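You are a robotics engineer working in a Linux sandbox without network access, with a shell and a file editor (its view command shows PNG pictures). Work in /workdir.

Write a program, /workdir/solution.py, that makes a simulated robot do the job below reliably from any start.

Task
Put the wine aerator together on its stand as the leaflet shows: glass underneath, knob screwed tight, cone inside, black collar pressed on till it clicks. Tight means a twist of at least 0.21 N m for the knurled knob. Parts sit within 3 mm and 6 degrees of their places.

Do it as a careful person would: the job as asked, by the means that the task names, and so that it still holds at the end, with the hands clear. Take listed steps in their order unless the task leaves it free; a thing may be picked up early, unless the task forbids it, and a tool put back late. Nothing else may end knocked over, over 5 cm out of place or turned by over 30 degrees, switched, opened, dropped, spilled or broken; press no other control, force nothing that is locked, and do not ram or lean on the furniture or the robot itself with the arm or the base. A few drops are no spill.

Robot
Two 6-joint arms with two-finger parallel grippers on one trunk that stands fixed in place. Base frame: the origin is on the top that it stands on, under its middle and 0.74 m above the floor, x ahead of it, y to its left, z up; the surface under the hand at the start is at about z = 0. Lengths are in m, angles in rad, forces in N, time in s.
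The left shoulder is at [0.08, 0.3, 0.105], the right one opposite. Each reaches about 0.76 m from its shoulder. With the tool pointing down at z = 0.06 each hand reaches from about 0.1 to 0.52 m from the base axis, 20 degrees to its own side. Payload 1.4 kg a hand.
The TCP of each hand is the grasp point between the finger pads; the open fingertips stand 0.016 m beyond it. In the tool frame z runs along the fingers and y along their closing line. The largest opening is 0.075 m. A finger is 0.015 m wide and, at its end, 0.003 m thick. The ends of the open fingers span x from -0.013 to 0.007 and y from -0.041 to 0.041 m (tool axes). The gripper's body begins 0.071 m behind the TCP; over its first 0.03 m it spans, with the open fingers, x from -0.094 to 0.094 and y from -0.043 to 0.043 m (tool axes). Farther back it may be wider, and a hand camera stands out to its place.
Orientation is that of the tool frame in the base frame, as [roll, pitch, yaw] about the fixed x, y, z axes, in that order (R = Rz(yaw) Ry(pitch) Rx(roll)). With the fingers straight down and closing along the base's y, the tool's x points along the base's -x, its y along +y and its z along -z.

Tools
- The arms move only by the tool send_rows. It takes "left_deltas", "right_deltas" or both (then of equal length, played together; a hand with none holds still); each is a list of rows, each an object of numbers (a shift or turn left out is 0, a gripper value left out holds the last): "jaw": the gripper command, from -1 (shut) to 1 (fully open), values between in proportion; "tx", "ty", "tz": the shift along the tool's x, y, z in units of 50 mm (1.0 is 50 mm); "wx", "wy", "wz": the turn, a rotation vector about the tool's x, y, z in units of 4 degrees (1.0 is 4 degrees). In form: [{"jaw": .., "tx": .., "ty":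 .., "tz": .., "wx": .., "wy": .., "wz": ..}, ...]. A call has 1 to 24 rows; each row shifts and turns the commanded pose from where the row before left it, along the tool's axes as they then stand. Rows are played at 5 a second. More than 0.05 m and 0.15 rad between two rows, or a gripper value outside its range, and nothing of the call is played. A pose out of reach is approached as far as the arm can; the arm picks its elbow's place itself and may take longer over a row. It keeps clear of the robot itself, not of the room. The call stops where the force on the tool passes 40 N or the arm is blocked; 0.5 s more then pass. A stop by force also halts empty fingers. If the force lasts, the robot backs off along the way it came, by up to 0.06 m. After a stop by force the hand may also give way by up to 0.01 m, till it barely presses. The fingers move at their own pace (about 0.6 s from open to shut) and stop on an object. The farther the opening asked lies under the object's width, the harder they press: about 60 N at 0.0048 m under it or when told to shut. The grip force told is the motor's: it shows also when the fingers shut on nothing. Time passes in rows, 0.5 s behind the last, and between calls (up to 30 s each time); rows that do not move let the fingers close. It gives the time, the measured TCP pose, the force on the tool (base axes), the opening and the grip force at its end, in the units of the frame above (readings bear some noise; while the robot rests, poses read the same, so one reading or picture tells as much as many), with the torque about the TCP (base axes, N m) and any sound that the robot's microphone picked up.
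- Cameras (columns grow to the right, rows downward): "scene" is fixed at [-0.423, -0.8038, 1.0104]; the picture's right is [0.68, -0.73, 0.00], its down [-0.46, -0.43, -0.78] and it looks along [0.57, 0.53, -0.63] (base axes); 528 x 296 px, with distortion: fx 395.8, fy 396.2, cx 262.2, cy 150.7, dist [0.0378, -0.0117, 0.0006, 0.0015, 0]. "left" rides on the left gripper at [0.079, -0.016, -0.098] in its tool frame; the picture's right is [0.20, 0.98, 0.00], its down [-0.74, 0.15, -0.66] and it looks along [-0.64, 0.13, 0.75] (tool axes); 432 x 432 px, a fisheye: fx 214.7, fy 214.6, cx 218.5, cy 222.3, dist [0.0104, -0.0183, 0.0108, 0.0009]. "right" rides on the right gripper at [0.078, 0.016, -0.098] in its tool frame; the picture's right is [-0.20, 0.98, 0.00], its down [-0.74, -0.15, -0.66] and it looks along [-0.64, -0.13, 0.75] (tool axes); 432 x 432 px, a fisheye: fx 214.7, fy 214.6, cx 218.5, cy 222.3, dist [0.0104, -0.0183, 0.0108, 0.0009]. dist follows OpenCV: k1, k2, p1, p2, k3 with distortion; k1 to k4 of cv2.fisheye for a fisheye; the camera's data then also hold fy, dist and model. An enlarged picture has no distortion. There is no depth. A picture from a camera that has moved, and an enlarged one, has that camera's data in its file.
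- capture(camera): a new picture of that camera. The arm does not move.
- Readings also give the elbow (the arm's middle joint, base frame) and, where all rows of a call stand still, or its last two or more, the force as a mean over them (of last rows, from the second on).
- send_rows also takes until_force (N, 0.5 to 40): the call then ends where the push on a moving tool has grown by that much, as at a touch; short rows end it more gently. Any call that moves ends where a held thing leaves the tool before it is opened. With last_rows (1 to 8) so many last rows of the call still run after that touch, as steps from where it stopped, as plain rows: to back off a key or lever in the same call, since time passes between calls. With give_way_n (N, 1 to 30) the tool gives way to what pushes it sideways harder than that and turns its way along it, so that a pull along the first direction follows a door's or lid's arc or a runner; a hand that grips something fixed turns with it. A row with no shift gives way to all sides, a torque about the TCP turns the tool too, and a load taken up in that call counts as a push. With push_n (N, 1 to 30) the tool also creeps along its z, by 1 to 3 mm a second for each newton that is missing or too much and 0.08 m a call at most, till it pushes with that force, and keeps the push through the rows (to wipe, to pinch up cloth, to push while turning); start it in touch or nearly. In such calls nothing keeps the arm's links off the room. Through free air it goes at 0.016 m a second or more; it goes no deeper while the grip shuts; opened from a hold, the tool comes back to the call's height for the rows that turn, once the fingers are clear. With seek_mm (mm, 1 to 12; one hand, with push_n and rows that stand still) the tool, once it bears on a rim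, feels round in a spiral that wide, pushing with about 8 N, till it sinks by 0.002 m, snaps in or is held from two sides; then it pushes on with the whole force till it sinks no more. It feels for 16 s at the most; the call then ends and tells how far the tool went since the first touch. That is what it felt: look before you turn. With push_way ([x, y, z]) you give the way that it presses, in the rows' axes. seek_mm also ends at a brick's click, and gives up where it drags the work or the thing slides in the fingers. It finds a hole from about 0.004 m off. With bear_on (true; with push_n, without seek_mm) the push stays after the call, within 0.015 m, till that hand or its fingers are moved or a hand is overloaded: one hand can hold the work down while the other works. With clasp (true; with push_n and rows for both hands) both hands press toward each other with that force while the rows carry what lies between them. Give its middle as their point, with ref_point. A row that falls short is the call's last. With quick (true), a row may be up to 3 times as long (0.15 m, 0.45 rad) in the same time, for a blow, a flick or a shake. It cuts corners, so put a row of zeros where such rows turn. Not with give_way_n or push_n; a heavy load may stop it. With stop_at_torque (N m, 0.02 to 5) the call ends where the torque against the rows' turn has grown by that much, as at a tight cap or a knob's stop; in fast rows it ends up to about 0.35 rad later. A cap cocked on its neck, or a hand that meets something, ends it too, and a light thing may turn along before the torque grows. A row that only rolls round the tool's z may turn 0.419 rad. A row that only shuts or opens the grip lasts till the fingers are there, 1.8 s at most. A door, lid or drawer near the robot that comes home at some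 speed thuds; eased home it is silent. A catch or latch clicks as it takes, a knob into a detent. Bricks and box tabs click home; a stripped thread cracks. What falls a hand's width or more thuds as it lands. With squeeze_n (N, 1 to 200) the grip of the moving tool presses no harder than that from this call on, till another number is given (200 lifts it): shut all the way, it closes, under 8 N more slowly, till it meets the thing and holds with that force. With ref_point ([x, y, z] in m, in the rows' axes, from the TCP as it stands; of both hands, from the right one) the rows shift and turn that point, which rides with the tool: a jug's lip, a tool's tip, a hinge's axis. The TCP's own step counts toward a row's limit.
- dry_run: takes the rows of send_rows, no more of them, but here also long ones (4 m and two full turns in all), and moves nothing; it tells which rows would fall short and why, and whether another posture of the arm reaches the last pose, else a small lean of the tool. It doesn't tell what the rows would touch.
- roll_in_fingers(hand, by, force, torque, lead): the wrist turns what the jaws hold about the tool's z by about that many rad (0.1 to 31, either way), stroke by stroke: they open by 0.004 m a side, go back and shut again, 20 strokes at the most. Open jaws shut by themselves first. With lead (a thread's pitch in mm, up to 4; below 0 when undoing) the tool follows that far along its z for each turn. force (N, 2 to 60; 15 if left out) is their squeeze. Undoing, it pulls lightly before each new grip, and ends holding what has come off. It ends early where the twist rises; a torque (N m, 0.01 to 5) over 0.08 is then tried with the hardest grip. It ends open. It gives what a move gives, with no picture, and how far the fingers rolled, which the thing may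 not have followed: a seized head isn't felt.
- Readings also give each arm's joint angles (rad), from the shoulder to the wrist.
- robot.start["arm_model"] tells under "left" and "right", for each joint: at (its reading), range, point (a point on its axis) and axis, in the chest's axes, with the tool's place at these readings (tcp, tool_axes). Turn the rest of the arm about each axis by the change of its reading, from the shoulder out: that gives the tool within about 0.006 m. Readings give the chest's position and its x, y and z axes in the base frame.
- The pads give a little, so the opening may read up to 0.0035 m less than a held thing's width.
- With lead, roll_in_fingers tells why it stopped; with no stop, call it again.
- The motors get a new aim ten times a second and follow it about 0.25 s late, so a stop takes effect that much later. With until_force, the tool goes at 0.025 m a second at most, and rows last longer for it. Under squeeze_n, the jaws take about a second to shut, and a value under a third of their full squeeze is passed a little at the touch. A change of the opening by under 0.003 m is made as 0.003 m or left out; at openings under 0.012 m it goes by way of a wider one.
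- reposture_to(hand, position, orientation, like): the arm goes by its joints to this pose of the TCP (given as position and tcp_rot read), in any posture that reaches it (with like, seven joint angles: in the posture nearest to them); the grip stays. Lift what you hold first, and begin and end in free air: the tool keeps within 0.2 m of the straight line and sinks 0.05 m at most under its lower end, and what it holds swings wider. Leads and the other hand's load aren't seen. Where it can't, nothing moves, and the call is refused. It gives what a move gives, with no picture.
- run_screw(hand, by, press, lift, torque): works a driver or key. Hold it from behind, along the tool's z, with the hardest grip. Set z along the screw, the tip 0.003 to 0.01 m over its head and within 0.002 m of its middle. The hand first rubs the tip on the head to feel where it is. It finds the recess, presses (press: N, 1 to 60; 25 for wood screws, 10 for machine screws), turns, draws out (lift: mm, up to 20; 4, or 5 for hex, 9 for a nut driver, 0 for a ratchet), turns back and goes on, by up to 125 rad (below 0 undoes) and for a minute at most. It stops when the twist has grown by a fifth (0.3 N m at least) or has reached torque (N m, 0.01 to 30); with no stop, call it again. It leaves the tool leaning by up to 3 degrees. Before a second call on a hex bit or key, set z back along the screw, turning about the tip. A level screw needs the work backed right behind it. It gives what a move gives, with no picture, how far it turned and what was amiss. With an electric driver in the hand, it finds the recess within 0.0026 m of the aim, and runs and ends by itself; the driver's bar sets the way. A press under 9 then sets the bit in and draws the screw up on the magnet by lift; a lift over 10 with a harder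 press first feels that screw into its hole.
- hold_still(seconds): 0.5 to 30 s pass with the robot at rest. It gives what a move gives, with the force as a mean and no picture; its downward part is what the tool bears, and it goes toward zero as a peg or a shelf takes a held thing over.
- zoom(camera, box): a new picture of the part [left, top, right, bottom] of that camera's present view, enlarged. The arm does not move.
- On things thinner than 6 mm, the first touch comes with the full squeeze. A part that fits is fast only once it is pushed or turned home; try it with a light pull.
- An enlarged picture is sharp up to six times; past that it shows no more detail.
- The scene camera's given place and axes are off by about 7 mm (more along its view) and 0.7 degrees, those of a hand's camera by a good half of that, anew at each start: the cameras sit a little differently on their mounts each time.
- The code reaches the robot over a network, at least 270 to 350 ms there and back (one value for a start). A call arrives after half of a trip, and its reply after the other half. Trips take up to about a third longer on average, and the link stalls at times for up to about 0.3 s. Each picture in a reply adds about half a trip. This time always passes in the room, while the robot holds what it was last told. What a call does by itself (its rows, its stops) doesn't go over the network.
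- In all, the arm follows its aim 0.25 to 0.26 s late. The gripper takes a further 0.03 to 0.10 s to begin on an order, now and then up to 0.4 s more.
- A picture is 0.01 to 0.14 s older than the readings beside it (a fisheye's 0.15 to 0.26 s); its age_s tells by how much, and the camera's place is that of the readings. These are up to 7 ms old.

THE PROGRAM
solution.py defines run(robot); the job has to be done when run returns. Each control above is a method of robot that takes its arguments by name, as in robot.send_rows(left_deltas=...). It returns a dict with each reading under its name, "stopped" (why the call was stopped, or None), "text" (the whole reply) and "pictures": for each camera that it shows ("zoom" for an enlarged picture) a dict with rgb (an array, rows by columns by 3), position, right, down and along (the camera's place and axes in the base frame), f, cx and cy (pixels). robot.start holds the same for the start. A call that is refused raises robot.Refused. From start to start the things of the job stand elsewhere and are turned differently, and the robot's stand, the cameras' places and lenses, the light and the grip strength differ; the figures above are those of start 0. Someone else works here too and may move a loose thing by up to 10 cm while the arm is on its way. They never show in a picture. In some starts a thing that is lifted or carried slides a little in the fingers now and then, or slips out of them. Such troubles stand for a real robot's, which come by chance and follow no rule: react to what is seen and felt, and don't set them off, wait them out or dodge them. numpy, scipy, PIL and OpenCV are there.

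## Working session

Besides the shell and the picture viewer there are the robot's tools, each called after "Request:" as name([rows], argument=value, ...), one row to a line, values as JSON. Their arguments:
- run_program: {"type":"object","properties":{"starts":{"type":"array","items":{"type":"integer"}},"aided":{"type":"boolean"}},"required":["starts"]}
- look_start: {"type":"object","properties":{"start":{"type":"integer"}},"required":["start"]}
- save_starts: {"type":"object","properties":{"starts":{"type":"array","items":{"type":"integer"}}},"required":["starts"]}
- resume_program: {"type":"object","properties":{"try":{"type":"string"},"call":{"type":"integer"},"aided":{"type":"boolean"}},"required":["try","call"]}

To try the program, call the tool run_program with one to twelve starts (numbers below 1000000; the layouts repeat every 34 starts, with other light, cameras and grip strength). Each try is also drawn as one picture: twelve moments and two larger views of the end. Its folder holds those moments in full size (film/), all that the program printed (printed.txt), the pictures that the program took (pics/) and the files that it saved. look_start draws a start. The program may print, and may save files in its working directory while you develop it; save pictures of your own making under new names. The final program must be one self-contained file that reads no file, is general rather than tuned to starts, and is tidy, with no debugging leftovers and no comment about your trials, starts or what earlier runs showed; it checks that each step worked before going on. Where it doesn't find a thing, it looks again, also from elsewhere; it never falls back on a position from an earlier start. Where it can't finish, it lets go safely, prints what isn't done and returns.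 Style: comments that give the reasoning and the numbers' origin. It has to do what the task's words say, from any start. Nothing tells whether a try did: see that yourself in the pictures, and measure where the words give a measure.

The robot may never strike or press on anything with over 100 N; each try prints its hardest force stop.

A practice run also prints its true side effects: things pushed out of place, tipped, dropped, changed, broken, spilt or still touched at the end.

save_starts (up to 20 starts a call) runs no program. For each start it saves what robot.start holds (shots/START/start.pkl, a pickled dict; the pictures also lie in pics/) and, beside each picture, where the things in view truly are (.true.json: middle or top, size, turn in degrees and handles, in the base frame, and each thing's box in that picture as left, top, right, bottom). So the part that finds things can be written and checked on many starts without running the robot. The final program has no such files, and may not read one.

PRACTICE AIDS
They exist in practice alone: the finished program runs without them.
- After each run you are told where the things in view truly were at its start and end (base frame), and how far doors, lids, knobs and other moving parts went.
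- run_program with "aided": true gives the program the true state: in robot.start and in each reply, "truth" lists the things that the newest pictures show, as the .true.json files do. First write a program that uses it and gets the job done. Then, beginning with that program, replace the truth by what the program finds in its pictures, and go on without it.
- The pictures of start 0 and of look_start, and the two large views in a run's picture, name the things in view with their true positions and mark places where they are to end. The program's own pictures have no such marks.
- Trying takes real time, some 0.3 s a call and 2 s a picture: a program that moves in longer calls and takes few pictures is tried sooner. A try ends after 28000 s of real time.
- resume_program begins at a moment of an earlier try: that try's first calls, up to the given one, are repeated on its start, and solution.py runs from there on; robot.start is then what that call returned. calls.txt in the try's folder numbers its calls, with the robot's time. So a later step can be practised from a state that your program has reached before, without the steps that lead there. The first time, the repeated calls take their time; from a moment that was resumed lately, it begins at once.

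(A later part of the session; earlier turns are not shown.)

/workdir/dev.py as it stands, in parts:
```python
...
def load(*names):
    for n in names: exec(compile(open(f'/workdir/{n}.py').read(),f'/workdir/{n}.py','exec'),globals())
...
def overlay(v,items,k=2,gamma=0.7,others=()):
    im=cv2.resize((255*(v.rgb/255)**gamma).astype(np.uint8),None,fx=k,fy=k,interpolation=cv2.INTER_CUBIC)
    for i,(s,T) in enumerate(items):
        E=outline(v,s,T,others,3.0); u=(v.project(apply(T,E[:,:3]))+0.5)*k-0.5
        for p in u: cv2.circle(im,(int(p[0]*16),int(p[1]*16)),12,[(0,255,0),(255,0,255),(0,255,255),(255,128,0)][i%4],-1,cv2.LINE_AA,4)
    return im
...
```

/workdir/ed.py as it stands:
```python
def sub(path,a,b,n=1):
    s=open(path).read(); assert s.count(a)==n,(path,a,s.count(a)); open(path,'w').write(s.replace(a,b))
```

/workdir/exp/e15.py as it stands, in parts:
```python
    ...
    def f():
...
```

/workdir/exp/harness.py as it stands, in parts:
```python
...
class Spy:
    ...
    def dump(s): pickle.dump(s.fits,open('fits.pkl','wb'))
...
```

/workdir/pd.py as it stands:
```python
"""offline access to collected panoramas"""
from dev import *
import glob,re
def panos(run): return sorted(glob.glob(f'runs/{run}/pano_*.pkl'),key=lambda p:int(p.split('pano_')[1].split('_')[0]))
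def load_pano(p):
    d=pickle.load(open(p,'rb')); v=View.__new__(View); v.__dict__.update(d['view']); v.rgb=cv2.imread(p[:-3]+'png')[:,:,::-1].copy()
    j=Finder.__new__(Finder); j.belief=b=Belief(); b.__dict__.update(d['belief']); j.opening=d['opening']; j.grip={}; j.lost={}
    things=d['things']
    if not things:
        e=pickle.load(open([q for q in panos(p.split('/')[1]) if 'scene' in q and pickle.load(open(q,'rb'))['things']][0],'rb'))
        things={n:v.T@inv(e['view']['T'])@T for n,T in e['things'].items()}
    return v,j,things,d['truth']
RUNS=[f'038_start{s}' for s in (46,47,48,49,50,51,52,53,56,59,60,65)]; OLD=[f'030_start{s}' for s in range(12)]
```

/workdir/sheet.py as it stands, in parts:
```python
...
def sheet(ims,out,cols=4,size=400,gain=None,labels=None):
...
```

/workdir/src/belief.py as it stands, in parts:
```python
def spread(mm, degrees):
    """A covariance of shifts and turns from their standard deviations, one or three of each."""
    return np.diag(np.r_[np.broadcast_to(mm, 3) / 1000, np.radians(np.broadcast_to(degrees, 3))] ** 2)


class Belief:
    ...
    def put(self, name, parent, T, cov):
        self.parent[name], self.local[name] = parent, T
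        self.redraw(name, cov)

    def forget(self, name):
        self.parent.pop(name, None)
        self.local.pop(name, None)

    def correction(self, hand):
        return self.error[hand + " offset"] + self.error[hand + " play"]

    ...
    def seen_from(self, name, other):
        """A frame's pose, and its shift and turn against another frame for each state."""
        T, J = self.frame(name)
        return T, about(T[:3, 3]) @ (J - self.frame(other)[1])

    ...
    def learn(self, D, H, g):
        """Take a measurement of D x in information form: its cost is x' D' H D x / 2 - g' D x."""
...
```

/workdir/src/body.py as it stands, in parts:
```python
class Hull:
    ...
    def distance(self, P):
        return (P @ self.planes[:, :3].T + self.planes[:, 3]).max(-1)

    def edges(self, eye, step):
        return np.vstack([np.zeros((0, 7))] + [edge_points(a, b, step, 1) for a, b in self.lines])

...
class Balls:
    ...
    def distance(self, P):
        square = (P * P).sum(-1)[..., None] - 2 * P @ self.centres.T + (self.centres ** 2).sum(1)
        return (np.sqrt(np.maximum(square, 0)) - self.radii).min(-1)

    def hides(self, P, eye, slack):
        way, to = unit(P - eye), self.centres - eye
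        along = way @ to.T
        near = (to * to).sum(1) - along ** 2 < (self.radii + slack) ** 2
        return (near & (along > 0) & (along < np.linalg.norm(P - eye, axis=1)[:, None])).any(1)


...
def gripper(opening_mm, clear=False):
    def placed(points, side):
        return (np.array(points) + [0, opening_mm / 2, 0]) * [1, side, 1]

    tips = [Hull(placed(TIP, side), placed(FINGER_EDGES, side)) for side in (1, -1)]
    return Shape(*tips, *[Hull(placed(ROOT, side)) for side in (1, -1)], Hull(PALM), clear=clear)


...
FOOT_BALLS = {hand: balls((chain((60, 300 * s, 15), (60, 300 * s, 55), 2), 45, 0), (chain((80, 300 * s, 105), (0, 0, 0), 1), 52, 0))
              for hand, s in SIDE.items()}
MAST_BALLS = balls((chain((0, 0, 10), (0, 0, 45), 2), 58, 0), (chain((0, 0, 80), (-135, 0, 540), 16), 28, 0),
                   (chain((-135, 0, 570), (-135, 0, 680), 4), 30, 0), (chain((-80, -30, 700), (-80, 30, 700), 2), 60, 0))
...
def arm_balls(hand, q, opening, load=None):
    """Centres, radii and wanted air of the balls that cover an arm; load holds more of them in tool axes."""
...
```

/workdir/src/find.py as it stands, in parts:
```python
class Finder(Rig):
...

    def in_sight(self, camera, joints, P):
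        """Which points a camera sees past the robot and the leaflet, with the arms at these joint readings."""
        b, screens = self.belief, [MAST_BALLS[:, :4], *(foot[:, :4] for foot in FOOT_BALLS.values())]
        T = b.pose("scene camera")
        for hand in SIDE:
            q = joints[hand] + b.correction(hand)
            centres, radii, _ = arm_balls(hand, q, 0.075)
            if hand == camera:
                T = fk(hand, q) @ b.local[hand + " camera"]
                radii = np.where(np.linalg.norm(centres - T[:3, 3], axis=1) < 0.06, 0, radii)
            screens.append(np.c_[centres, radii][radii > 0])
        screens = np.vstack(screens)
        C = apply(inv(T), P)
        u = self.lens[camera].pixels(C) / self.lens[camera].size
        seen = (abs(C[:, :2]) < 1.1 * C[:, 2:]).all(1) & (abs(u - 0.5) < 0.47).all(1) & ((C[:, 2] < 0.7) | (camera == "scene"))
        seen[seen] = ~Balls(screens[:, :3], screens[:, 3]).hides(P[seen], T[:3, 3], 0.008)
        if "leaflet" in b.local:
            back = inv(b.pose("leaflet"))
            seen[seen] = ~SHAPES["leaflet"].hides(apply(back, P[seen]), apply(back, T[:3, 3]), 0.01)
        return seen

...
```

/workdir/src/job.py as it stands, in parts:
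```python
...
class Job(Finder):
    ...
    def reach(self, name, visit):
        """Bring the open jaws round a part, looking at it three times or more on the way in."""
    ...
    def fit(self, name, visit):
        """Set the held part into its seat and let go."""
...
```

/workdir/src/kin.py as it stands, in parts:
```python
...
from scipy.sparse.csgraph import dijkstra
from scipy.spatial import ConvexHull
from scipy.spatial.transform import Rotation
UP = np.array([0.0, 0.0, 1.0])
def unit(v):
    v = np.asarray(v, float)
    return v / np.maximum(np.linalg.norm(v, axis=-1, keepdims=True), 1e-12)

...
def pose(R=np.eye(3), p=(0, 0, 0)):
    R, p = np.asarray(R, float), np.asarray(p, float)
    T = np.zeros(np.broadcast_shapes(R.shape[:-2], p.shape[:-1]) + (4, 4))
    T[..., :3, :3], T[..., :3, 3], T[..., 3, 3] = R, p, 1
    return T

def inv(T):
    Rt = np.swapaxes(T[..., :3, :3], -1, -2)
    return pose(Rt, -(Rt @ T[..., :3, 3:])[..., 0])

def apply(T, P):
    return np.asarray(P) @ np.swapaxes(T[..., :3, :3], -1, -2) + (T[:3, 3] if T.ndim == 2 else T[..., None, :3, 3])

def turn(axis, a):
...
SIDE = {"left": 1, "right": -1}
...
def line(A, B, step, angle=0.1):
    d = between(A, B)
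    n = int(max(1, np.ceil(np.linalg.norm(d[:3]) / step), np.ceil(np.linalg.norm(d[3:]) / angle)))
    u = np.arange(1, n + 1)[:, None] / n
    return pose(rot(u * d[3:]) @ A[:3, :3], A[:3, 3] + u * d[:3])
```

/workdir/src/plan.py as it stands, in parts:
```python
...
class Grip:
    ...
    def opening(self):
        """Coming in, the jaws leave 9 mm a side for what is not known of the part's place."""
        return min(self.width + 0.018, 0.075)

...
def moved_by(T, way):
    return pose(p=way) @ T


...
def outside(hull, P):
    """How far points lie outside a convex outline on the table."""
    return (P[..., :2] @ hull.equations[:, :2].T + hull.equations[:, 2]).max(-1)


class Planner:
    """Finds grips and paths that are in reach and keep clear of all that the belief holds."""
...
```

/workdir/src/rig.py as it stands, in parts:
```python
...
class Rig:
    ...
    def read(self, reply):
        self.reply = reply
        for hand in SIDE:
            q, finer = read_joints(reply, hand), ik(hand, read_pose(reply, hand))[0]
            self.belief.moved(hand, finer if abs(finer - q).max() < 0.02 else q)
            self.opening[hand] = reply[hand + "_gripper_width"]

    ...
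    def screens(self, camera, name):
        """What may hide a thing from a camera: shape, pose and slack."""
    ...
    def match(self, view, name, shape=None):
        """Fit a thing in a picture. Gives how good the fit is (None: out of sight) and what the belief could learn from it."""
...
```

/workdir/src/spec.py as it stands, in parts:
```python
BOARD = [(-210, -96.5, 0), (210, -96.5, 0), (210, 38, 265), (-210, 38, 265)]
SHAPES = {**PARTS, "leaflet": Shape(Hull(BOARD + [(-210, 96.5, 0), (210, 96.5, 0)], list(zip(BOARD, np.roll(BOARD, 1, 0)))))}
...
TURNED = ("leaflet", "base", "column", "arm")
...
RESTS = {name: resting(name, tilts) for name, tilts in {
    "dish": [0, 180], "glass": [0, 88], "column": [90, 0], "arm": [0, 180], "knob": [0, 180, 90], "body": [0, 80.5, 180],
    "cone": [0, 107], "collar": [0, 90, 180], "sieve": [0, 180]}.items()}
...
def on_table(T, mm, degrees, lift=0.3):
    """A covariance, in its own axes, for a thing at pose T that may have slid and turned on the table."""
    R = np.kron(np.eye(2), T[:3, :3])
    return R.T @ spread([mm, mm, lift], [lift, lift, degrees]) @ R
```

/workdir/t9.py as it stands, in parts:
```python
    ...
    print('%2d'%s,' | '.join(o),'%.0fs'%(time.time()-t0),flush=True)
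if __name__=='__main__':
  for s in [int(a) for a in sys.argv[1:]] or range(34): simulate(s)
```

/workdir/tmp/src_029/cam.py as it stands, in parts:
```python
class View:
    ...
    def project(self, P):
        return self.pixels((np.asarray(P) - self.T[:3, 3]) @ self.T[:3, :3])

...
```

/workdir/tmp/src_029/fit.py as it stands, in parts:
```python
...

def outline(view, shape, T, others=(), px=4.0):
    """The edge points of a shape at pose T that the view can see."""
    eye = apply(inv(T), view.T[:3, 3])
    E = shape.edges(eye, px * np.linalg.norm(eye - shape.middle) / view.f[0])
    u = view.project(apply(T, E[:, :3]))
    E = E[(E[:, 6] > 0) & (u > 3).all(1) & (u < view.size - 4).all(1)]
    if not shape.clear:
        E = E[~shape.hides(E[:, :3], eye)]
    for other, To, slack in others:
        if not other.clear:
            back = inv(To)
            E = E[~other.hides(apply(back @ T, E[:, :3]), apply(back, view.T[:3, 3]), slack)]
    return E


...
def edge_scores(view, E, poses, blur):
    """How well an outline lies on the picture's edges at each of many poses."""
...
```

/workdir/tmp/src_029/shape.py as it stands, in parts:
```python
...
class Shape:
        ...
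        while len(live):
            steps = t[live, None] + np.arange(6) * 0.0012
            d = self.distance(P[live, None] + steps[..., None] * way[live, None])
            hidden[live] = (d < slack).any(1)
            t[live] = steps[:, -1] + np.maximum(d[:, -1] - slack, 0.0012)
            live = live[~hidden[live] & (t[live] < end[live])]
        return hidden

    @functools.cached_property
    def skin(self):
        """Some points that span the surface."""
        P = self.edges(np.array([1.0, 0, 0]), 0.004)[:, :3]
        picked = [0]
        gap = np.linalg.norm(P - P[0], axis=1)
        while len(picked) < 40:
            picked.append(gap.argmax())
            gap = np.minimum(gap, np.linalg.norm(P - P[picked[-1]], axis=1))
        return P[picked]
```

View /workdir/tmp/a.png

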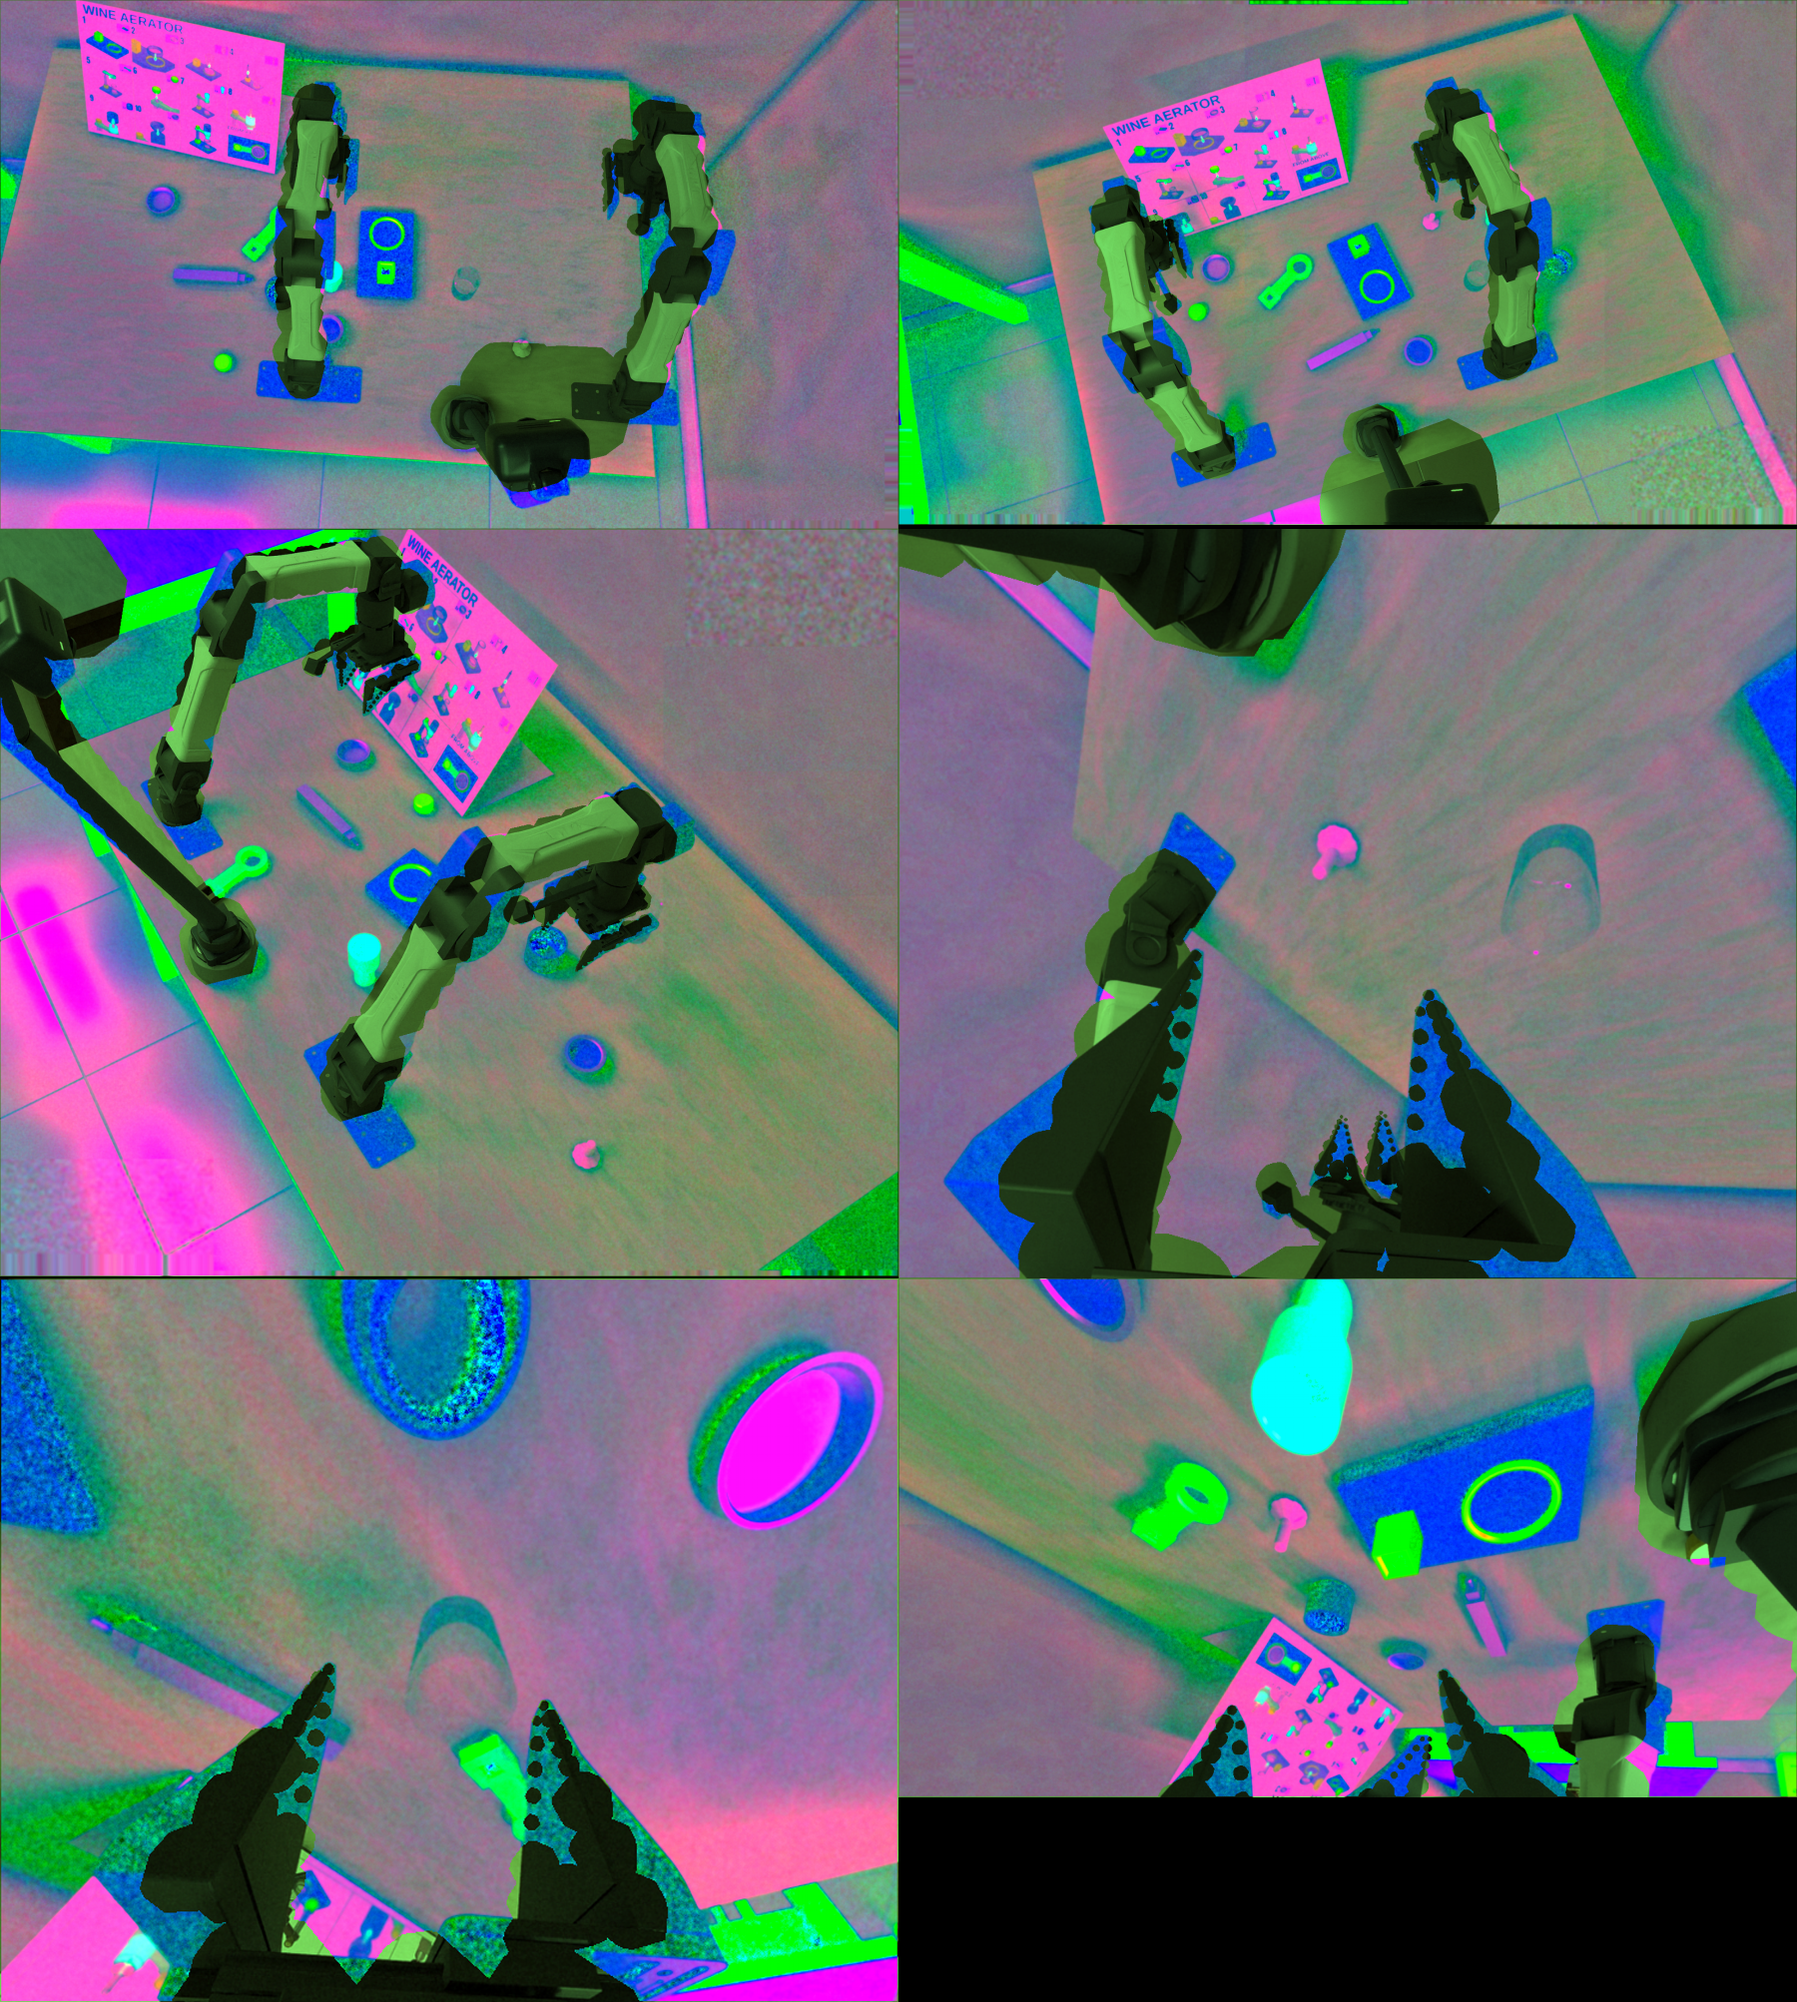

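```bash
cd /workdir && export OMP_NUM_THREADS=1 OPENBLAS_NUM_THREADS=1; ulimit -v 2500000; cat > src/spot.py <<'E'

# How each thing's pixels differ from the bare table's: least and most log brightness, log red and log blue.
STEEL = ((-1.2, -0.13, -0.04), (1.0, 0.03, 0.27))
WHITE = ((-0.35, -0.11, 0.04), (0.9, 0.0, 0.23))
COLOURS = {"leaflet": WHITE, "base": ((-1.9, -0.15, 0.0), (-0.3, 0.03, 0.35)), "body": ((-4, 0.38, -0.3), (0.2, 2.5, 1.2)),
           "arm": ((-2.0, 0.11, -0.38), (0.0, 0.38, 0.12)), "knob": ((-1.2, 0.08, -1.4), (0.6, 0.34, -0.36)),
           "collar": ((-4, -0.15, -0.2), (-0.7, 0.12, 0.3)), "column": STEEL, "sieve": STEEL, "dish": STEEL, "cone": WHITE,
           "glass": ((-0.6, -0.035, -0.05), (0.1, 0.035, 0.05))}


def table_grid(step):
    """Points of the table's plane on which a thing of the job can stand: round the front of the robot, a little beyond its reach."""
    x, y = np.meshgrid(np.arange(-0.15, 0.87, step), np.arange(-0.78, 0.78, step))
    return np.stack([x, y, 0 * x], -1)[np.hypot(x - 0.06, abs(y) - 0.3) < 0.8]


SPOTS = table_grid(0.03)


def shadow(view, clouds):
    """Which pixels lie within the convex outline of one of these clouds of points."""
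    mask = np.zeros(view.rgb.shape[:2], np.uint8)
    for P in clouds:
        C = apply(inv(view.T), P)
        if (C[:, 2] > 0.02).sum() > 2:
            cv2.fillConvexPoly(mask, cv2.convexHull(view.pixels(C[C[:, 2] > 0.02]).astype(np.int32)), 1)
    return mask > 0


def sample(view, image, P):
    """An image's values at points, and those of its border for points outside."""
    u = np.clip(view.project(P) + 0.5, 0, view.size - 1).astype(int)
    return image[u[..., 1], u[..., 0]]


def tints(view, free):
    """For each pixel the logarithms of its brightness, of its red and of its blue, each against the bare table's there."""
    a = np.log(cv2.GaussianBlur(view.rgb, (0, 0), 0.6) + np.float32(6)) @ np.float32([[0, 1, 0], [1, -1, -1], [0, 0, 1]])
    near = SPOTS[np.argsort(np.linalg.norm(SPOTS - [0.27, 0, 0], axis=1))]
    near = near[sample(view, free, near)][:150]
    a -= np.median(sample(view, a, near), 0) if len(near) else 0
    bare = (free & (abs(a) < [0.7, 0.04, 0.05]).all(2)).astype(np.float32)
    small = cv2.resize(np.dstack([a[..., 0] * bare, bare]), None, fx=1 / 4, fy=1 / 4, interpolation=cv2.INTER_AREA)
    light = cv2.resize(cv2.GaussianBlur(small, (0, 0), 5), tuple(view.size.tolist()))
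    a[..., 0] -= light[..., 0] / (light[..., 1] + 0.001)
    return a


def facing(name, poses, eye):
    """Round things, turned about their own axis so that they all show the eye the same side."""
    if name in TURNED:
        return poses
    to = apply(inv(poses), eye[None])[:, 0]
    return poses @ turn(2, np.arctan2(to[:, 1], to[:, 0]))


def sightings(view, free, tint, name, rests, wanted):
    """The likeliest poses of a thing on the wanted spots: first by how much of it has its colours, then also by its edges."""
    shape, eye = SHAPES[name], view.T[:3, 3]
    step = np.prod(shape.high - shape.low) ** (1 / 3) / 9
    low, high = COLOURS[name]
    odd = (abs(tint) > [0.04 if shape.clear else 0.12, 0.04, 0.05]).any(2)
    like = (free & odd & ((tint > low) & (tint < high)).all(2)).astype(np.float32)
    pixels = step * view.f[0] / np.median(np.linalg.norm(wanted - eye, axis=1))
    patchy = cv2.blur(like, (int(4 * pixels) | 1,) * 2)
    inner = np.random.default_rng(0).uniform(shape.low, shape.high, (2000, 3))
    inner = inner[abs(shape.distance(inner) + 0.002) < 0.002][:30]
    if name == "leaflet":
        inner = np.linspace(*np.array(BOARD).reshape(2, 2, 3)[:, [0, 1]] / 1000, 2)
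        inner = np.array([(x,-.0965+.1345*t,.265*t) for x in np.linspace(-.2,.2,6) for t in np.linspace(.03,.97,5)])
    spots = table_grid(step)
    spots = spots[cKDTree(wanted).query(spots)[0] < 0.03]
    found = []
    for rest in rests:
        P = spots[sample(view, patchy, spots + apply(rest, shape.middle)) > 0.2]
        n = 1 if name not in TURNED and abs(rest[2, 2]) > 0.99 else int(5 * shape.radius / step)
        for T in turn(2, np.arange(n) * 2 * np.pi / n) @ rest:
            shown, share = (sample(view, image, P[:, None] + apply(T, inner)).mean(1) for image in (free, like))
            good = (shown > (0.35 if name == "leaflet" else 0.7)) & (share > (0.3 if shape.clear else 0.5) * shown)
            found.append((moved_by(T, P[good]), share[good] / shown[good]))
    poses, share = map(np.concatenate, zip(*found))
    if not len(poses):
        return []
    poses = facing(name, poses, eye)
    eyes = apply(inv(poses), eye[None])[:, 0]
    sides, score = np.unique(np.rint(3 * unit(eyes - shape.middle)), axis=0, return_inverse=True)[1], np.zeros(len(poses))
    for side in np.unique(sides):
        group = sides == side
        E = visible_edges(shape, eyes[group].mean(0), step)
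        score[group] = edge_scores(view, E, poses[group], float(np.clip(2 ** np.round(np.log2(pixels / 2)), 1, 16)))
    best = []
    total = score * (1 if shape.clear else share)
    marks = apply(poses, [shape.middle + (0, 0, 0), shape.low * [1, 1, 1]] if name in TURNED else [[0, 0, shape.low[2]], [0, 0, shape.high[2]]])
    while len(best) < 4 and total.max() > 0:
        i = total.argmax()
        best.append((poses[i], share[i], score[i]))
        total[np.linalg.norm(marks - marks[i], axis=2).max(1) < 4 * step] = 0
    return best
E
python - <<'E'
from ed import sub
sub('src/kin.py','import ConvexHull','import ConvexHull, cKDTree')
sub('src/fit.py','''def outline(view, shape, T, others=(), px=4.0):''','''def visible_edges(shape, eye, step):
    E = shape.edges(eye, step)
    E = E[E[:, 6] > 0]
    return E if shape.clear else E[~shape.hides(E[:, :3], eye)]


def outline(view, shape, T, others=(), px=4.0):''')
sub('src/fit.py','''    E = shape.edges(eye, px * np.linalg.norm(eye - shape.middle) / view.f[0])
    u = view.project(apply(T, E[:, :3]))
    E = E[(E[:, 6] > 0) & (u > 3).all(1) & (u < view.size - 4).all(1)]
    if not shape.clear:
        E = E[~shape.hides(E[:, :3], eye)]
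''','''    E = visible_edges(shape, eye, px * np.linalg.norm(eye - shape.middle) / view.f[0])
    u = view.project(apply(T, E[:, :3]))
    E = E[(u > 3).all(1) & (u < view.size - 4).all(1)]
''')
sub('src/find.py','''    def in_sight(self''','''    def open_pixels(self, view):
        """Which pixels show neither the robot nor a thing whose place is known."""
        b = self.belief
        ball = unit(np.random.default_rng(0).normal(size=(60, 3)))
        clouds = [apply(T, SHAPES[name].skin) for name, T in self.planner.things(["glass"]).items()]
        rough = [MAST_BALLS[:, :4], *(foot[:, :4] for foot in FOOT_BALLS.values())]
        for hand, s in SIDE.items():
            centres, radii, air = arm_balls(hand, b.joints[hand] + b.correction(hand), self.opening[hand])
            rough.append(np.c_[centres, radii + air][np.linalg.norm(centres - view.T[:3, 3], axis=1) > 0.12])
            clouds += [apply(b.pose(hand), solid.points) for solid in gripper(round(self.opening[hand] * 1000)).solids]
            clouds.append(np.array([(0.06 + x, 0.3 * s + y, 0.005) for x in (-0.04, 0.04) for y in (-0.105, 0.105)]))
        rough = np.vstack(rough)
        mask = shadow(view, [*clouds, *(rough[:, None, :3] + rough[:, None, 3:] * ball)])
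        return cv2.erode((~mask).astype(np.uint8), np.ones((5, 5)), borderValue=0) > 0

    def in_sight(self''')
E
cat > t26.py <<'E'
"""candidate ranking on the panoramas"""
from pd import *
import time
def half(v):
    w=copy.copy(v); w.rgb=cv2.resize(v.rgb[:v.size[1]//2*2,:v.size[0]//2*2],None,fx=.5,fy=.5,interpolation=cv2.INTER_AREA); w.size=v.size//2; w.f=v.f/2; w.c=(v.c-.5)/2; return w
def prep(p):
    v,j,things,truth=load_pano(p); b=j.belief; j.planner=Planner(b)
    for n in SHAPES: b.forget(n)
    return v,j,things
if __name__=='__main__':
  rec=[]
  for run in sys.argv[2:]:
    for p in panos(run)[:11]:
        v,j,things=prep(p); b=j.belief; w=half(v); t=time.time(); line=[]
        free0=j.open_pixels(w)
        if free0.mean()<.05: continue
        tint=tints(w,free0); wanted=SPOTS[sample(w,free0,SPOTS)]
        if len(wanted)<5: continue
        for n in COLOURS:
            if n not in things: continue
            free=j.open_pixels(w)
            T=things[n]; vis=sample(w,free,apply(T,SHAPES[n].skin)).mean()
            c=sightings(w,free,tint,n,RESTS[n][:1],wanted)
            def ok(U): 
                return np.linalg.norm(apply(U,SHAPES[n].middle)-apply(T,SHAPES[n].middle))<(.06 if n=='leaflet' else .025) and (n not in TURNED or U[:2,2*(n=='column')]@T[:2,2*(n=='column')]>.9)
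            rank=next((k for k,x in enumerate(c) if ok(x[0])),-1)
            rec.append((p,n,vis,rank,c))
            if vis>.8 and rank!=0: line.append('%s:%d'%(n,rank))
            if vis>.8 or n=='leaflet': b.put(n,None,T,spread(0,0))
        print(p[9:-4],'%.0fs'%(time.time()-t),len(b.local)-3,line,flush=True)
  pickle.dump(rec,open(sys.argv[1],'wb'))
E
timeout 550 python t26.py tmp/r0.pkl 038_start46 038_start47 038_start59
```

```text
start46/pano_26_scene_0 6s 6 []
start46/pano_43_left_0 2s 2 []
start46/pano_49_right_0 1s 1 []
start46/pano_60_scene_1 3s 3 []
start46/pano_71_left_1 1s 3 ['glass:2']
start46/pano_77_scene_2 1s 1 []
start46/pano_90_right_2 3s 7 []
start46/pano_95_scene_3 1s 2 []
start46/pano_103_left_3 1s 4 []
start46/pano_108_scene_4 1s 1 []
start46/pano_121_right_4 3s 8 ['glass:-1']
start47/pano_19_scene_0 3s 9 ['leaflet:-1', 'sieve:1']
start47/pano_36_left_0 1s 2 []
start47/pano_42_right_0 1s 3 []
start47/pano_57_scene_1 3s 7 ['leaflet:-1', 'sieve:1', 'glass:1']
start47/pano_67_right_1 2s 6 []
start47/pano_76_scene_2 2s 5 ['sieve:1']
start47/pano_90_left_2 2s 8 ['glass:1']
start47/pano_97_scene_3 3s 6 ['sieve:1']
start47/pano_107_right_3 2s 6 ['glass:-1']
start47/pano_119_left_4 2s 7 []
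start59/pano_18_scene_0 8s 8 ['sieve:1']
start59/pano_35_left_0 4s 3 ['dish:-1']
start59/pano_41_right_0 1s 1 []
start59/pano_55_scene_1 2s 8 ['sieve:1']
start59/pano_69_left_1 2s 5 []
start59/pano_78_scene_2 1s 1 []
start59/pano_88_right_2 4s 9 ['leaflet:-1', 'cone:-1', 'glass:1']
start59/pano_92_scene_3 0s 2 []
start59/pano_100_left_3 1s 3 []
start59/pano_103_scene_4 0s 1 []
start59/pano_113_right_4 3s 8 ['column:1', 'sieve:2', 'cone:-1']/workdir/src/fit.py:118: RuntimeWarning: invalid value encountered in divide
  out.append(maps[way, y, x] @ E[:, 6] / E[:, 6].sum())
```

```bash
cd /workdir && export OMP_NUM_THREADS=1 OPENBLAS_NUM_THREADS=1; ulimit -v 2500000; (timeout 550 python t26.py tmp/r1.pkl 038_start{48,49,50,51,52} 2>&1 | grep -v '\[\]' | grep -v "\['sieve:1'\]" > tmp/o1.txt &  timeout 550 python t26.py tmp/r2.pkl 038_start{53,56,60,65} 2>&1 | grep -v '\[\]' | grep -v "\['sieve:1'\]" > tmp/o2.txt; wait); cat tmp/o1.txt tmp/o2.txt
cat > t27.py <<'E'
from t26 import *
R=sum((pickle.load(open(f'tmp/r{k}.pkl','rb')) for k in range(3)),[])
names=sys.argv[1].split(','); ims=[];lab=[]
for p,n,vis,rank,c in R:
    if n in names and vis>(.5 if n=='leaflet' else .8) and rank<0:
        v,j,things=prep(p); T=things[n]; u=v.project(apply(T,SHAPES[n].skin)); m=(u.min(0)+u.max(0))/2; h=max(np.ptp(u,axis=0).max()*.8,60)
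        im=overlay(v,[(SHAPES[n],T)]+[(SHAPES[n],x[0]) for x in c[:2]] if n=='leaflet' else [],1,.7)
        ims.append(cv2.warpAffine(im,np.array([[1,0,h-m[0]],[0,1,h-m[1]]])*(150/h),(300,300))); lab.append(p[14:-4].replace('pano_','')+' '+n)
print(len(ims)); sheet(ims[:36],'tmp/a.png',6,300,labels=lab)
E
timeout 300 python t27.py base,body,arm,knob,collar,column,sieve,dish,cone,glass,leaflet
```

```text
/workdir/src/fit.py:118: RuntimeWarning: invalid value encountered in divide
  out.append(maps[way, y, x] @ E[:, 6] / E[:, 6].sum())
start48/pano_70_left_1 2s 8 ['column:-1']
start49/pano_65_left_1 2s 8 ['glass:-1']
start49/pano_88_right_2 2s 8 ['column:-1', 'sieve:1', 'glass:3']
start49/pano_117_right_4 3s 5 ['column:-1']
start50/pano_25_scene_0 6s 9 ['column:1']
start50/pano_68_left_1 2s 4 ['glass:-1']
start50/pano_92_right_2 2s 7 ['glass:-1']
start50/pano_110_right_3 2s 8 ['glass:-1']
start51/pano_17_scene_0 3s 8 ['dish:1']
start51/pano_81_left_2 2s 3 ['glass:1']
start51/pano_98_left_3 2s 8 ['column:-1']
start52/pano_115_left_4 3s 8 ['sieve:2']
/workdir/src/fit.py:118: RuntimeWarning: invalid value encountered in divide
  out.append(maps[way, y, x] @ E[:, 6] / E[:, 6].sum())
start53/pano_42_right_0 1s 3 ['glass:-1']
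start53/pano_65_right_1 1s 4 ['knob:1']
start53/pano_101_right_3 2s 4 ['knob:1', 'column:2']
start53/pano_116_left_4 2s 8 ['glass:-1']
start56/pano_17_scene_0 3s 10 ['leaflet:-1']
start60/pano_46_right_0 1s 4 ['glass:-1']
start60/pano_56_scene_1 5s 4 ['glass:1']
start60/pano_66_right_1 2s 7 ['glass:-1']
start65/pano_19_scene_0 5s 9 ['leaflet:-1', 'column:3']
start65/pano_65_left_1 2s 7 ['glass:1']
start65/pano_77_scene_2 5s 2 ['leaflet:2']
start65/pano_87_right_2 4s 8 ['column:-1']
start65/pano_117_right_4 4s 5 ['column:-1']
25
```

View /workdir/tmp/a.png

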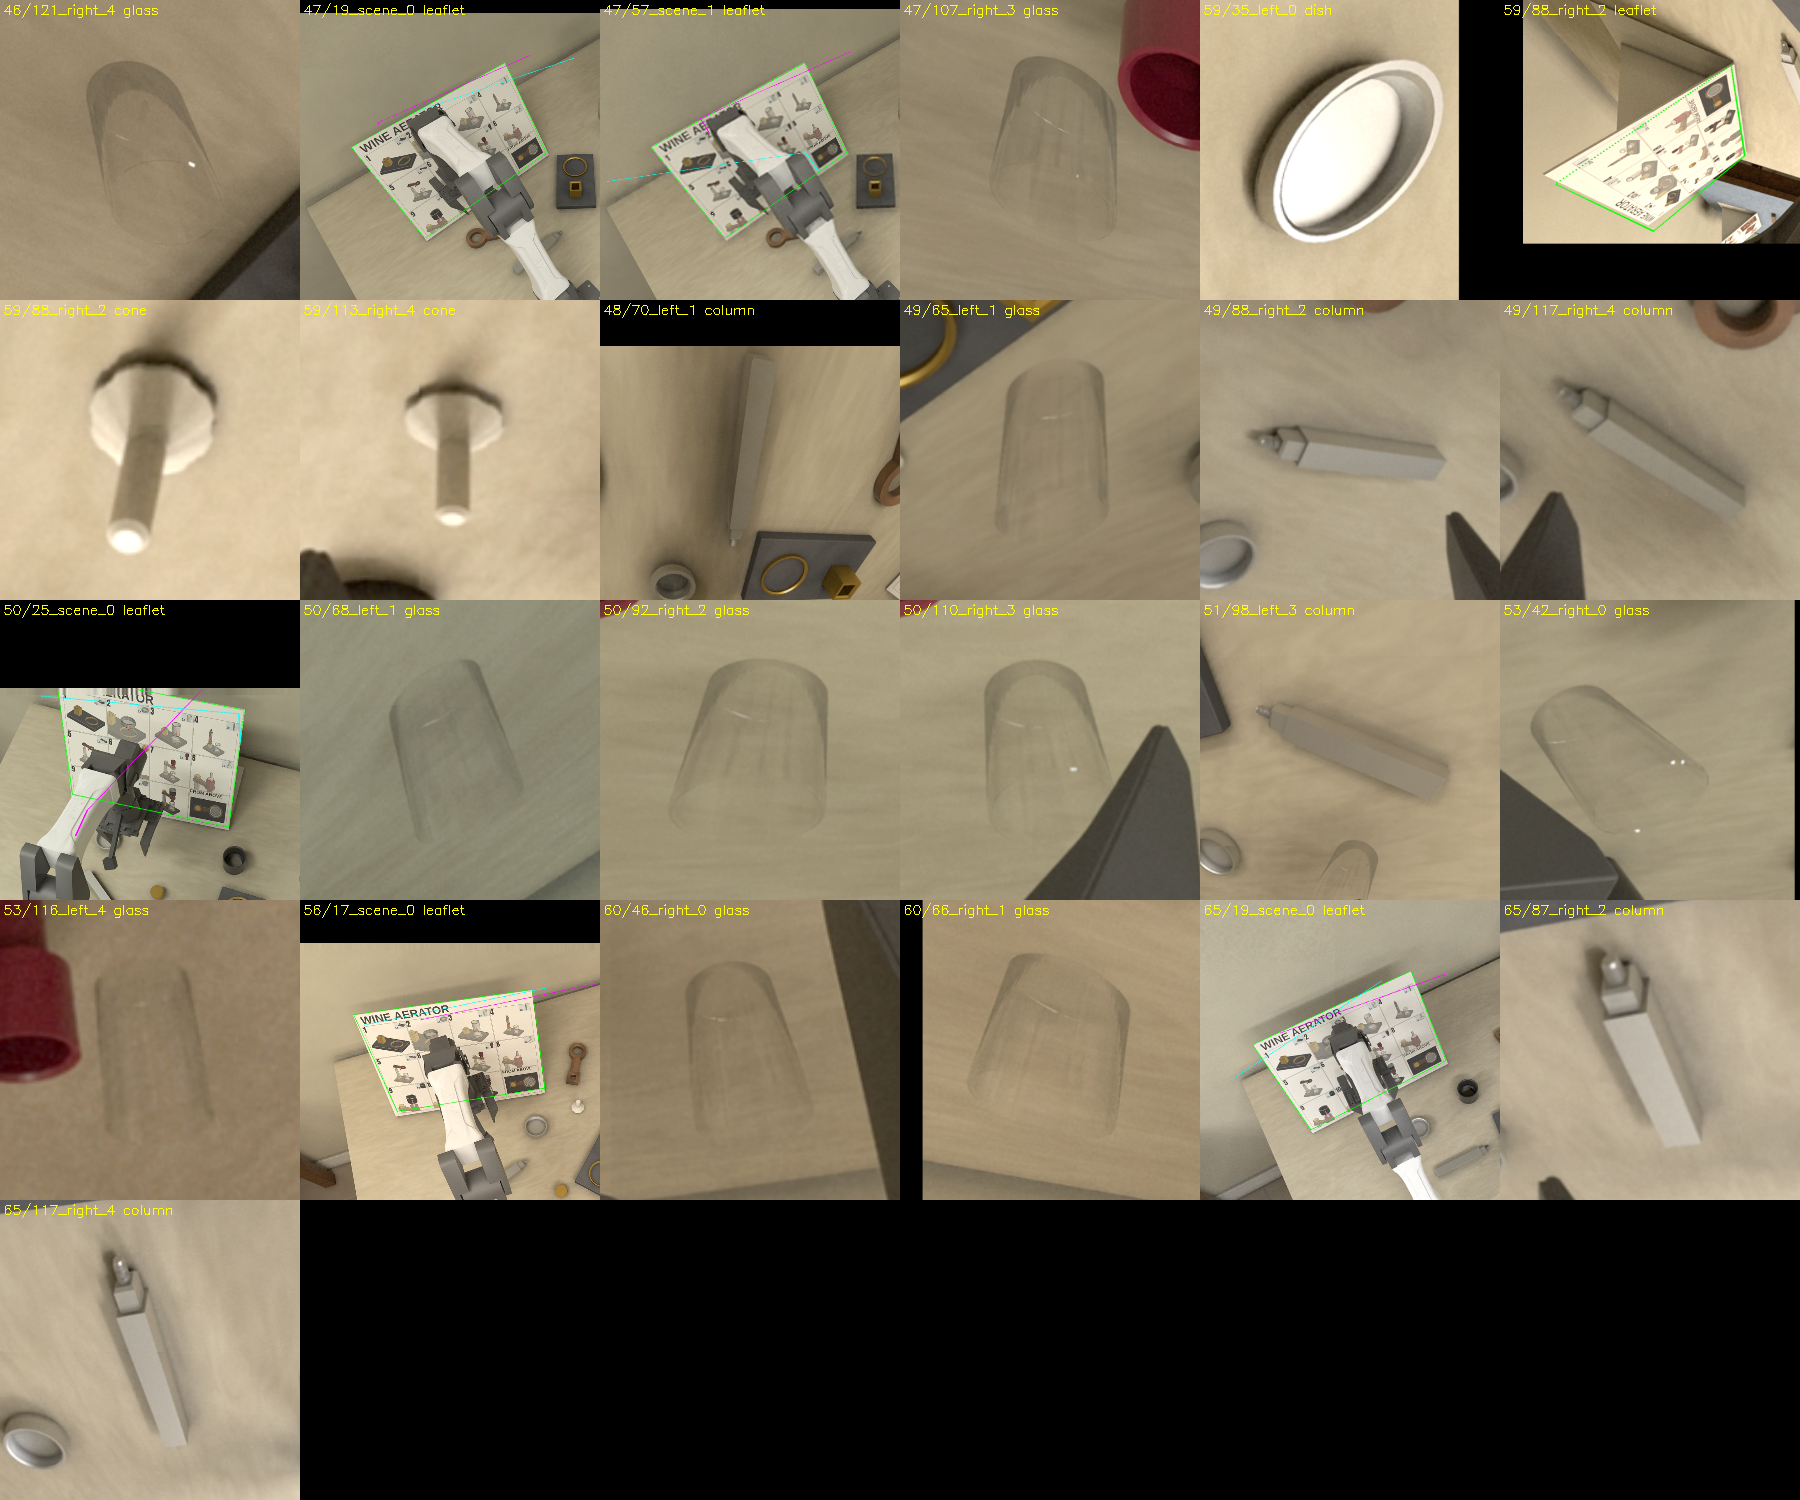

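```bash
cd /workdir && export OMP_NUM_THREADS=1 OPENBLAS_NUM_THREADS=1; ulimit -v 2500000; python - <<'E'
from ed import sub
s=open('src/spot.py').read()
s=s[:s.index('def sightings')]+'''@functools.cache
def swatch(name):
    """Points at which a thing's colour is sampled: just under its skin, or on the leaflet's face."""
    rng, shape = np.random.default_rng(0), SHAPES[name]
    if name == "leaflet":
        a, b, _, d = np.array(BOARD) / 1000
        return a + np.array(list(itertools.product(np.linspace(0.03, 0.97, 6), repeat=2))) @ [b - a, d - a]
    P = rng.uniform(shape.low, shape.high, (2000, 3))
    return P[abs(shape.distance(P) + 0.002) < 0.002][:30]


def search_step(name):
    return np.prod(SHAPES[name].high - SHAPES[name].low) ** (1 / 3) / 9


def sightings(view, free, tint, name, rests, wanted):
    """The likeliest poses of a thing on the wanted spots: first by how much of it has its colours, then also by its edges."""
    shape, eye, step = SHAPES[name], view.T[:3, 3], search_step(name)
    low, high = COLOURS[name]
    odd = (abs(tint) > [0.12, 0.04, 0.05]).any(2) | shape.clear
    like = free & odd & ((tint > low) & (tint < high)).all(2)
    pixels = step * view.f[0] / np.median(np.linalg.norm(wanted - eye, axis=1))
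    patchy = cv2.blur(like.astype(np.float32), (int(6 * pixels) | 1,) * 2) > 0.1
    spots = table_grid(step)
    spots = spots[cKDTree(wanted).query(spots)[0] < 0.03 + step]
    found = []
    for rest in rests:
        P = spots[sample(view, patchy, spots + apply(rest, shape.middle))]
        n = 1 if name not in TURNED and abs(rest[2, 2]) > 0.99 else int(5 * shape.radius / step)
        for T in turn(2, np.arange(n) * 2 * np.pi / n) @ rest:
            shown, share = sample(view, np.dstack([free, like]), P[:, None] + apply(T, swatch(name))).mean(1).T
            good = (shown > (0.35 if name == "leaflet" else 0.7)) & (share > 0.5 * shown)
            if name == "leaflet":
                good &= (eye - P) @ T[:3, :3] @ [0, -0.89, 0.45] > 0.2
            found.append((moved_by(T, P[good]), share[good] / shown[good]))
    poses, share = map(np.concatenate, zip(*found))
    if not len(poses):
        return []
    poses = facing(name, poses, eye)
    eyes = apply(inv(poses), eye[None])[:, 0]
    sides, score = np.unique(np.rint(3 * unit(eyes - shape.middle)), axis=0, return_inverse=True)[1], np.zeros(len(poses))
    for side in np.unique(sides):
        group = sides == side
        E = visible_edges(shape, eyes[group].mean(0), step)
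        score[group] = edge_scores(view, E, poses[group], float(np.clip(2 ** np.round(np.log2(pixels / 2)), 1, 16)))
    best = []
    total = score * share
    ends = apply(poses, [shape.low, shape.high] * np.array([name in TURNED, name == "leaflet", 1]))
    while len(best) < 4 and total.max() > 0:
        i = total.argmax()
        best.append((poses[i], share[i], score[i]))
        total[np.linalg.norm(ends - ends[i], axis=2).max(1) < 2 * step + 0.5 * shape.radius] = 0
    return best
'''
open('src/spot.py','w').write(s)
sub('src/spot.py','STEEL = ((-1.2, -0.13, -0.04), (1.0, 0.03, 0.27))','STEEL = ((-1.2, -0.2, -0.04), (1.2, 0.03, 0.4))')
sub('src/spot.py','''WHITE = ((-0.35, -0.11, 0.04), (0.9, 0.0, 0.23))
COLOURS = {"leaflet": WHITE,''','''COLOURS = {"leaflet": ((-0.35, -0.16, 0.04), (1.2, 0.0, 0.35)),''')
sub('src/spot.py','"cone": WHITE','"cone": ((-0.6, -0.2, -0.04), (1.2, 0.03, 0.3))')
sub('src/find.py','''    def in_sight(self''','''    def suppose(self, name, T, camera):
        """Put a thing where a camera has sighted it: its place on the table is then known only through that camera's."""
        b, step = self.belief, search_step(name)
        b.put(name, None, T, on_table(T, 100, 40 * (name in TURNED or abs(T[2, 2]) < 0.99)))
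        ray = unit(T[:3, 3] - b.pose(camera + " camera")[:3, 3])
        H = np.zeros((6, 6))
        H[:3, :3] = (np.eye(3) - np.outer(ray, ray)) / (1.2 * step) ** 2
        H[5, 5] = 1 / np.radians(7) ** 2
        b.learn(b.seen_from(name, camera + " camera")[1], H, np.zeros(6))

    def in_sight(self''')
E
cat > t28.py <<'E'
"""candidates + fits on crops"""
from t26 import *
def crop(v,P):
    u=v.project(P); lo=np.clip(u.min(0),0,v.size-30).astype(int); hi=np.clip(u.max(0),lo+30,v.size).astype(int)
    w=View.__new__(View); w.__dict__.update({a:getattr(v,a) for a in ('T','model','dist','camera')}); im=v.rgb[lo[1]:hi[1],lo[0]:hi[0]]
    k=min(1,440/max(im.shape[:2])); 
    w.rgb=im if k==1 else cv2.resize(im,None,fx=k,fy=k,interpolation=cv2.INTER_AREA); w.size=np.array(w.rgb.shape[1::-1]); w.f=v.f*k; w.c=(v.c-lo+.5)*k-.5; return w
if __name__=='__main__':
  rec=[]
  for run in sys.argv[2:]:
    for p in panos(run)[:7]:
        v,j,things=prep(p); b=j.belief; w=half(v); t=time.time(); line=[]
        free0=j.open_pixels(w)
        if free0.mean()<.05: continue
        tint=tints(w,free0); wanted=SPOTS[sample(w,free0,SPOTS)|sample(w,free0,SPOTS+.1*UP)]
        if len(wanted)<5: continue
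        for n in COLOURS:
            if n not in things: continue
            free=j.open_pixels(w); S=SHAPES[n]
            T=things[n]; vis=sample(w,free,apply(T,S.skin)).mean()
            def ok(U): 
                return np.linalg.norm(apply(U,S.middle)-apply(T,S.middle))<(.05 if n=='leaflet' else .02) and (n not in TURNED or U[:2,2*(n=='column')]@T[:2,2*(n=='column')]>.96)
            c=[]
            for U,share,score in sightings(w,free,tint,n,RESTS[n][:1],wanted):
                kept=copy.deepcopy(b.__dict__); j.suppose(n,U,v.camera)
                z=crop(v,(apply(U,S.skin)[:,None]+(.012+3*search_step(n))*np.vstack([np.eye(3),-np.eye(3)])).reshape(-1,3))
                q,lesson=j.match(z,n)
                if q: b.learn(*lesson)
                V=v.T@inv(b.pose(v.camera+' camera'))@b.pose(n)
                ne=len(outline(z,S,V,j.screens(v.camera,n)))/max(len(visible_edges(S,apply(inv(V),v.T[:3,3]),4*np.linalg.norm(apply(V,S.middle)-v.T[:3,3])/z.f[0])),1)
                c.append((V,share,score,q or 0,ok(V),ne)); b.__dict__.update(kept)
            rec.append((p,n,vis,c))
            if vis>.8 or n=='leaflet': b.put(n,None,T,spread(0,0))
        print(p[9:-4],'%.0fs'%(time.time()-t),flush=True)
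    pickle.dump(rec,open(sys.argv[1],'wb'))
E
(timeout 1500 python t28.py tmp/s0.pkl 038_start{46,47,48,49,50,51} > tmp/o1.txt 2>&1 &  timeout 1500 python t28.py tmp/s1.pkl 038_start{52,53,56,59,60,65} > tmp/o2.txt 2>&1; wait); tail -n 8 tmp/o1.txt tmp/o2.txt
```

```text
==> tmp/o1.txt <==
start50/pano_92_right_2 8s
start51/pano_17_scene_0 8s
start51/pano_34_left_0 3s
start51/pano_40_right_0 3s
start51/pano_52_scene_1 7s
start51/pano_62_right_1 9s
start51/pano_71_scene_2 5s
start51/pano_81_left_2 5s

==> tmp/o2.txt <==
start60/pano_85_left_2 6s
start65/pano_19_scene_0 11s
start65/pano_36_left_0 3s
start65/pano_44_right_0 4s
start65/pano_51_scene_1 7s
start65/pano_65_left_1 7s
start65/pano_77_scene_2 11s
start65/pano_87_right_2 9s
```

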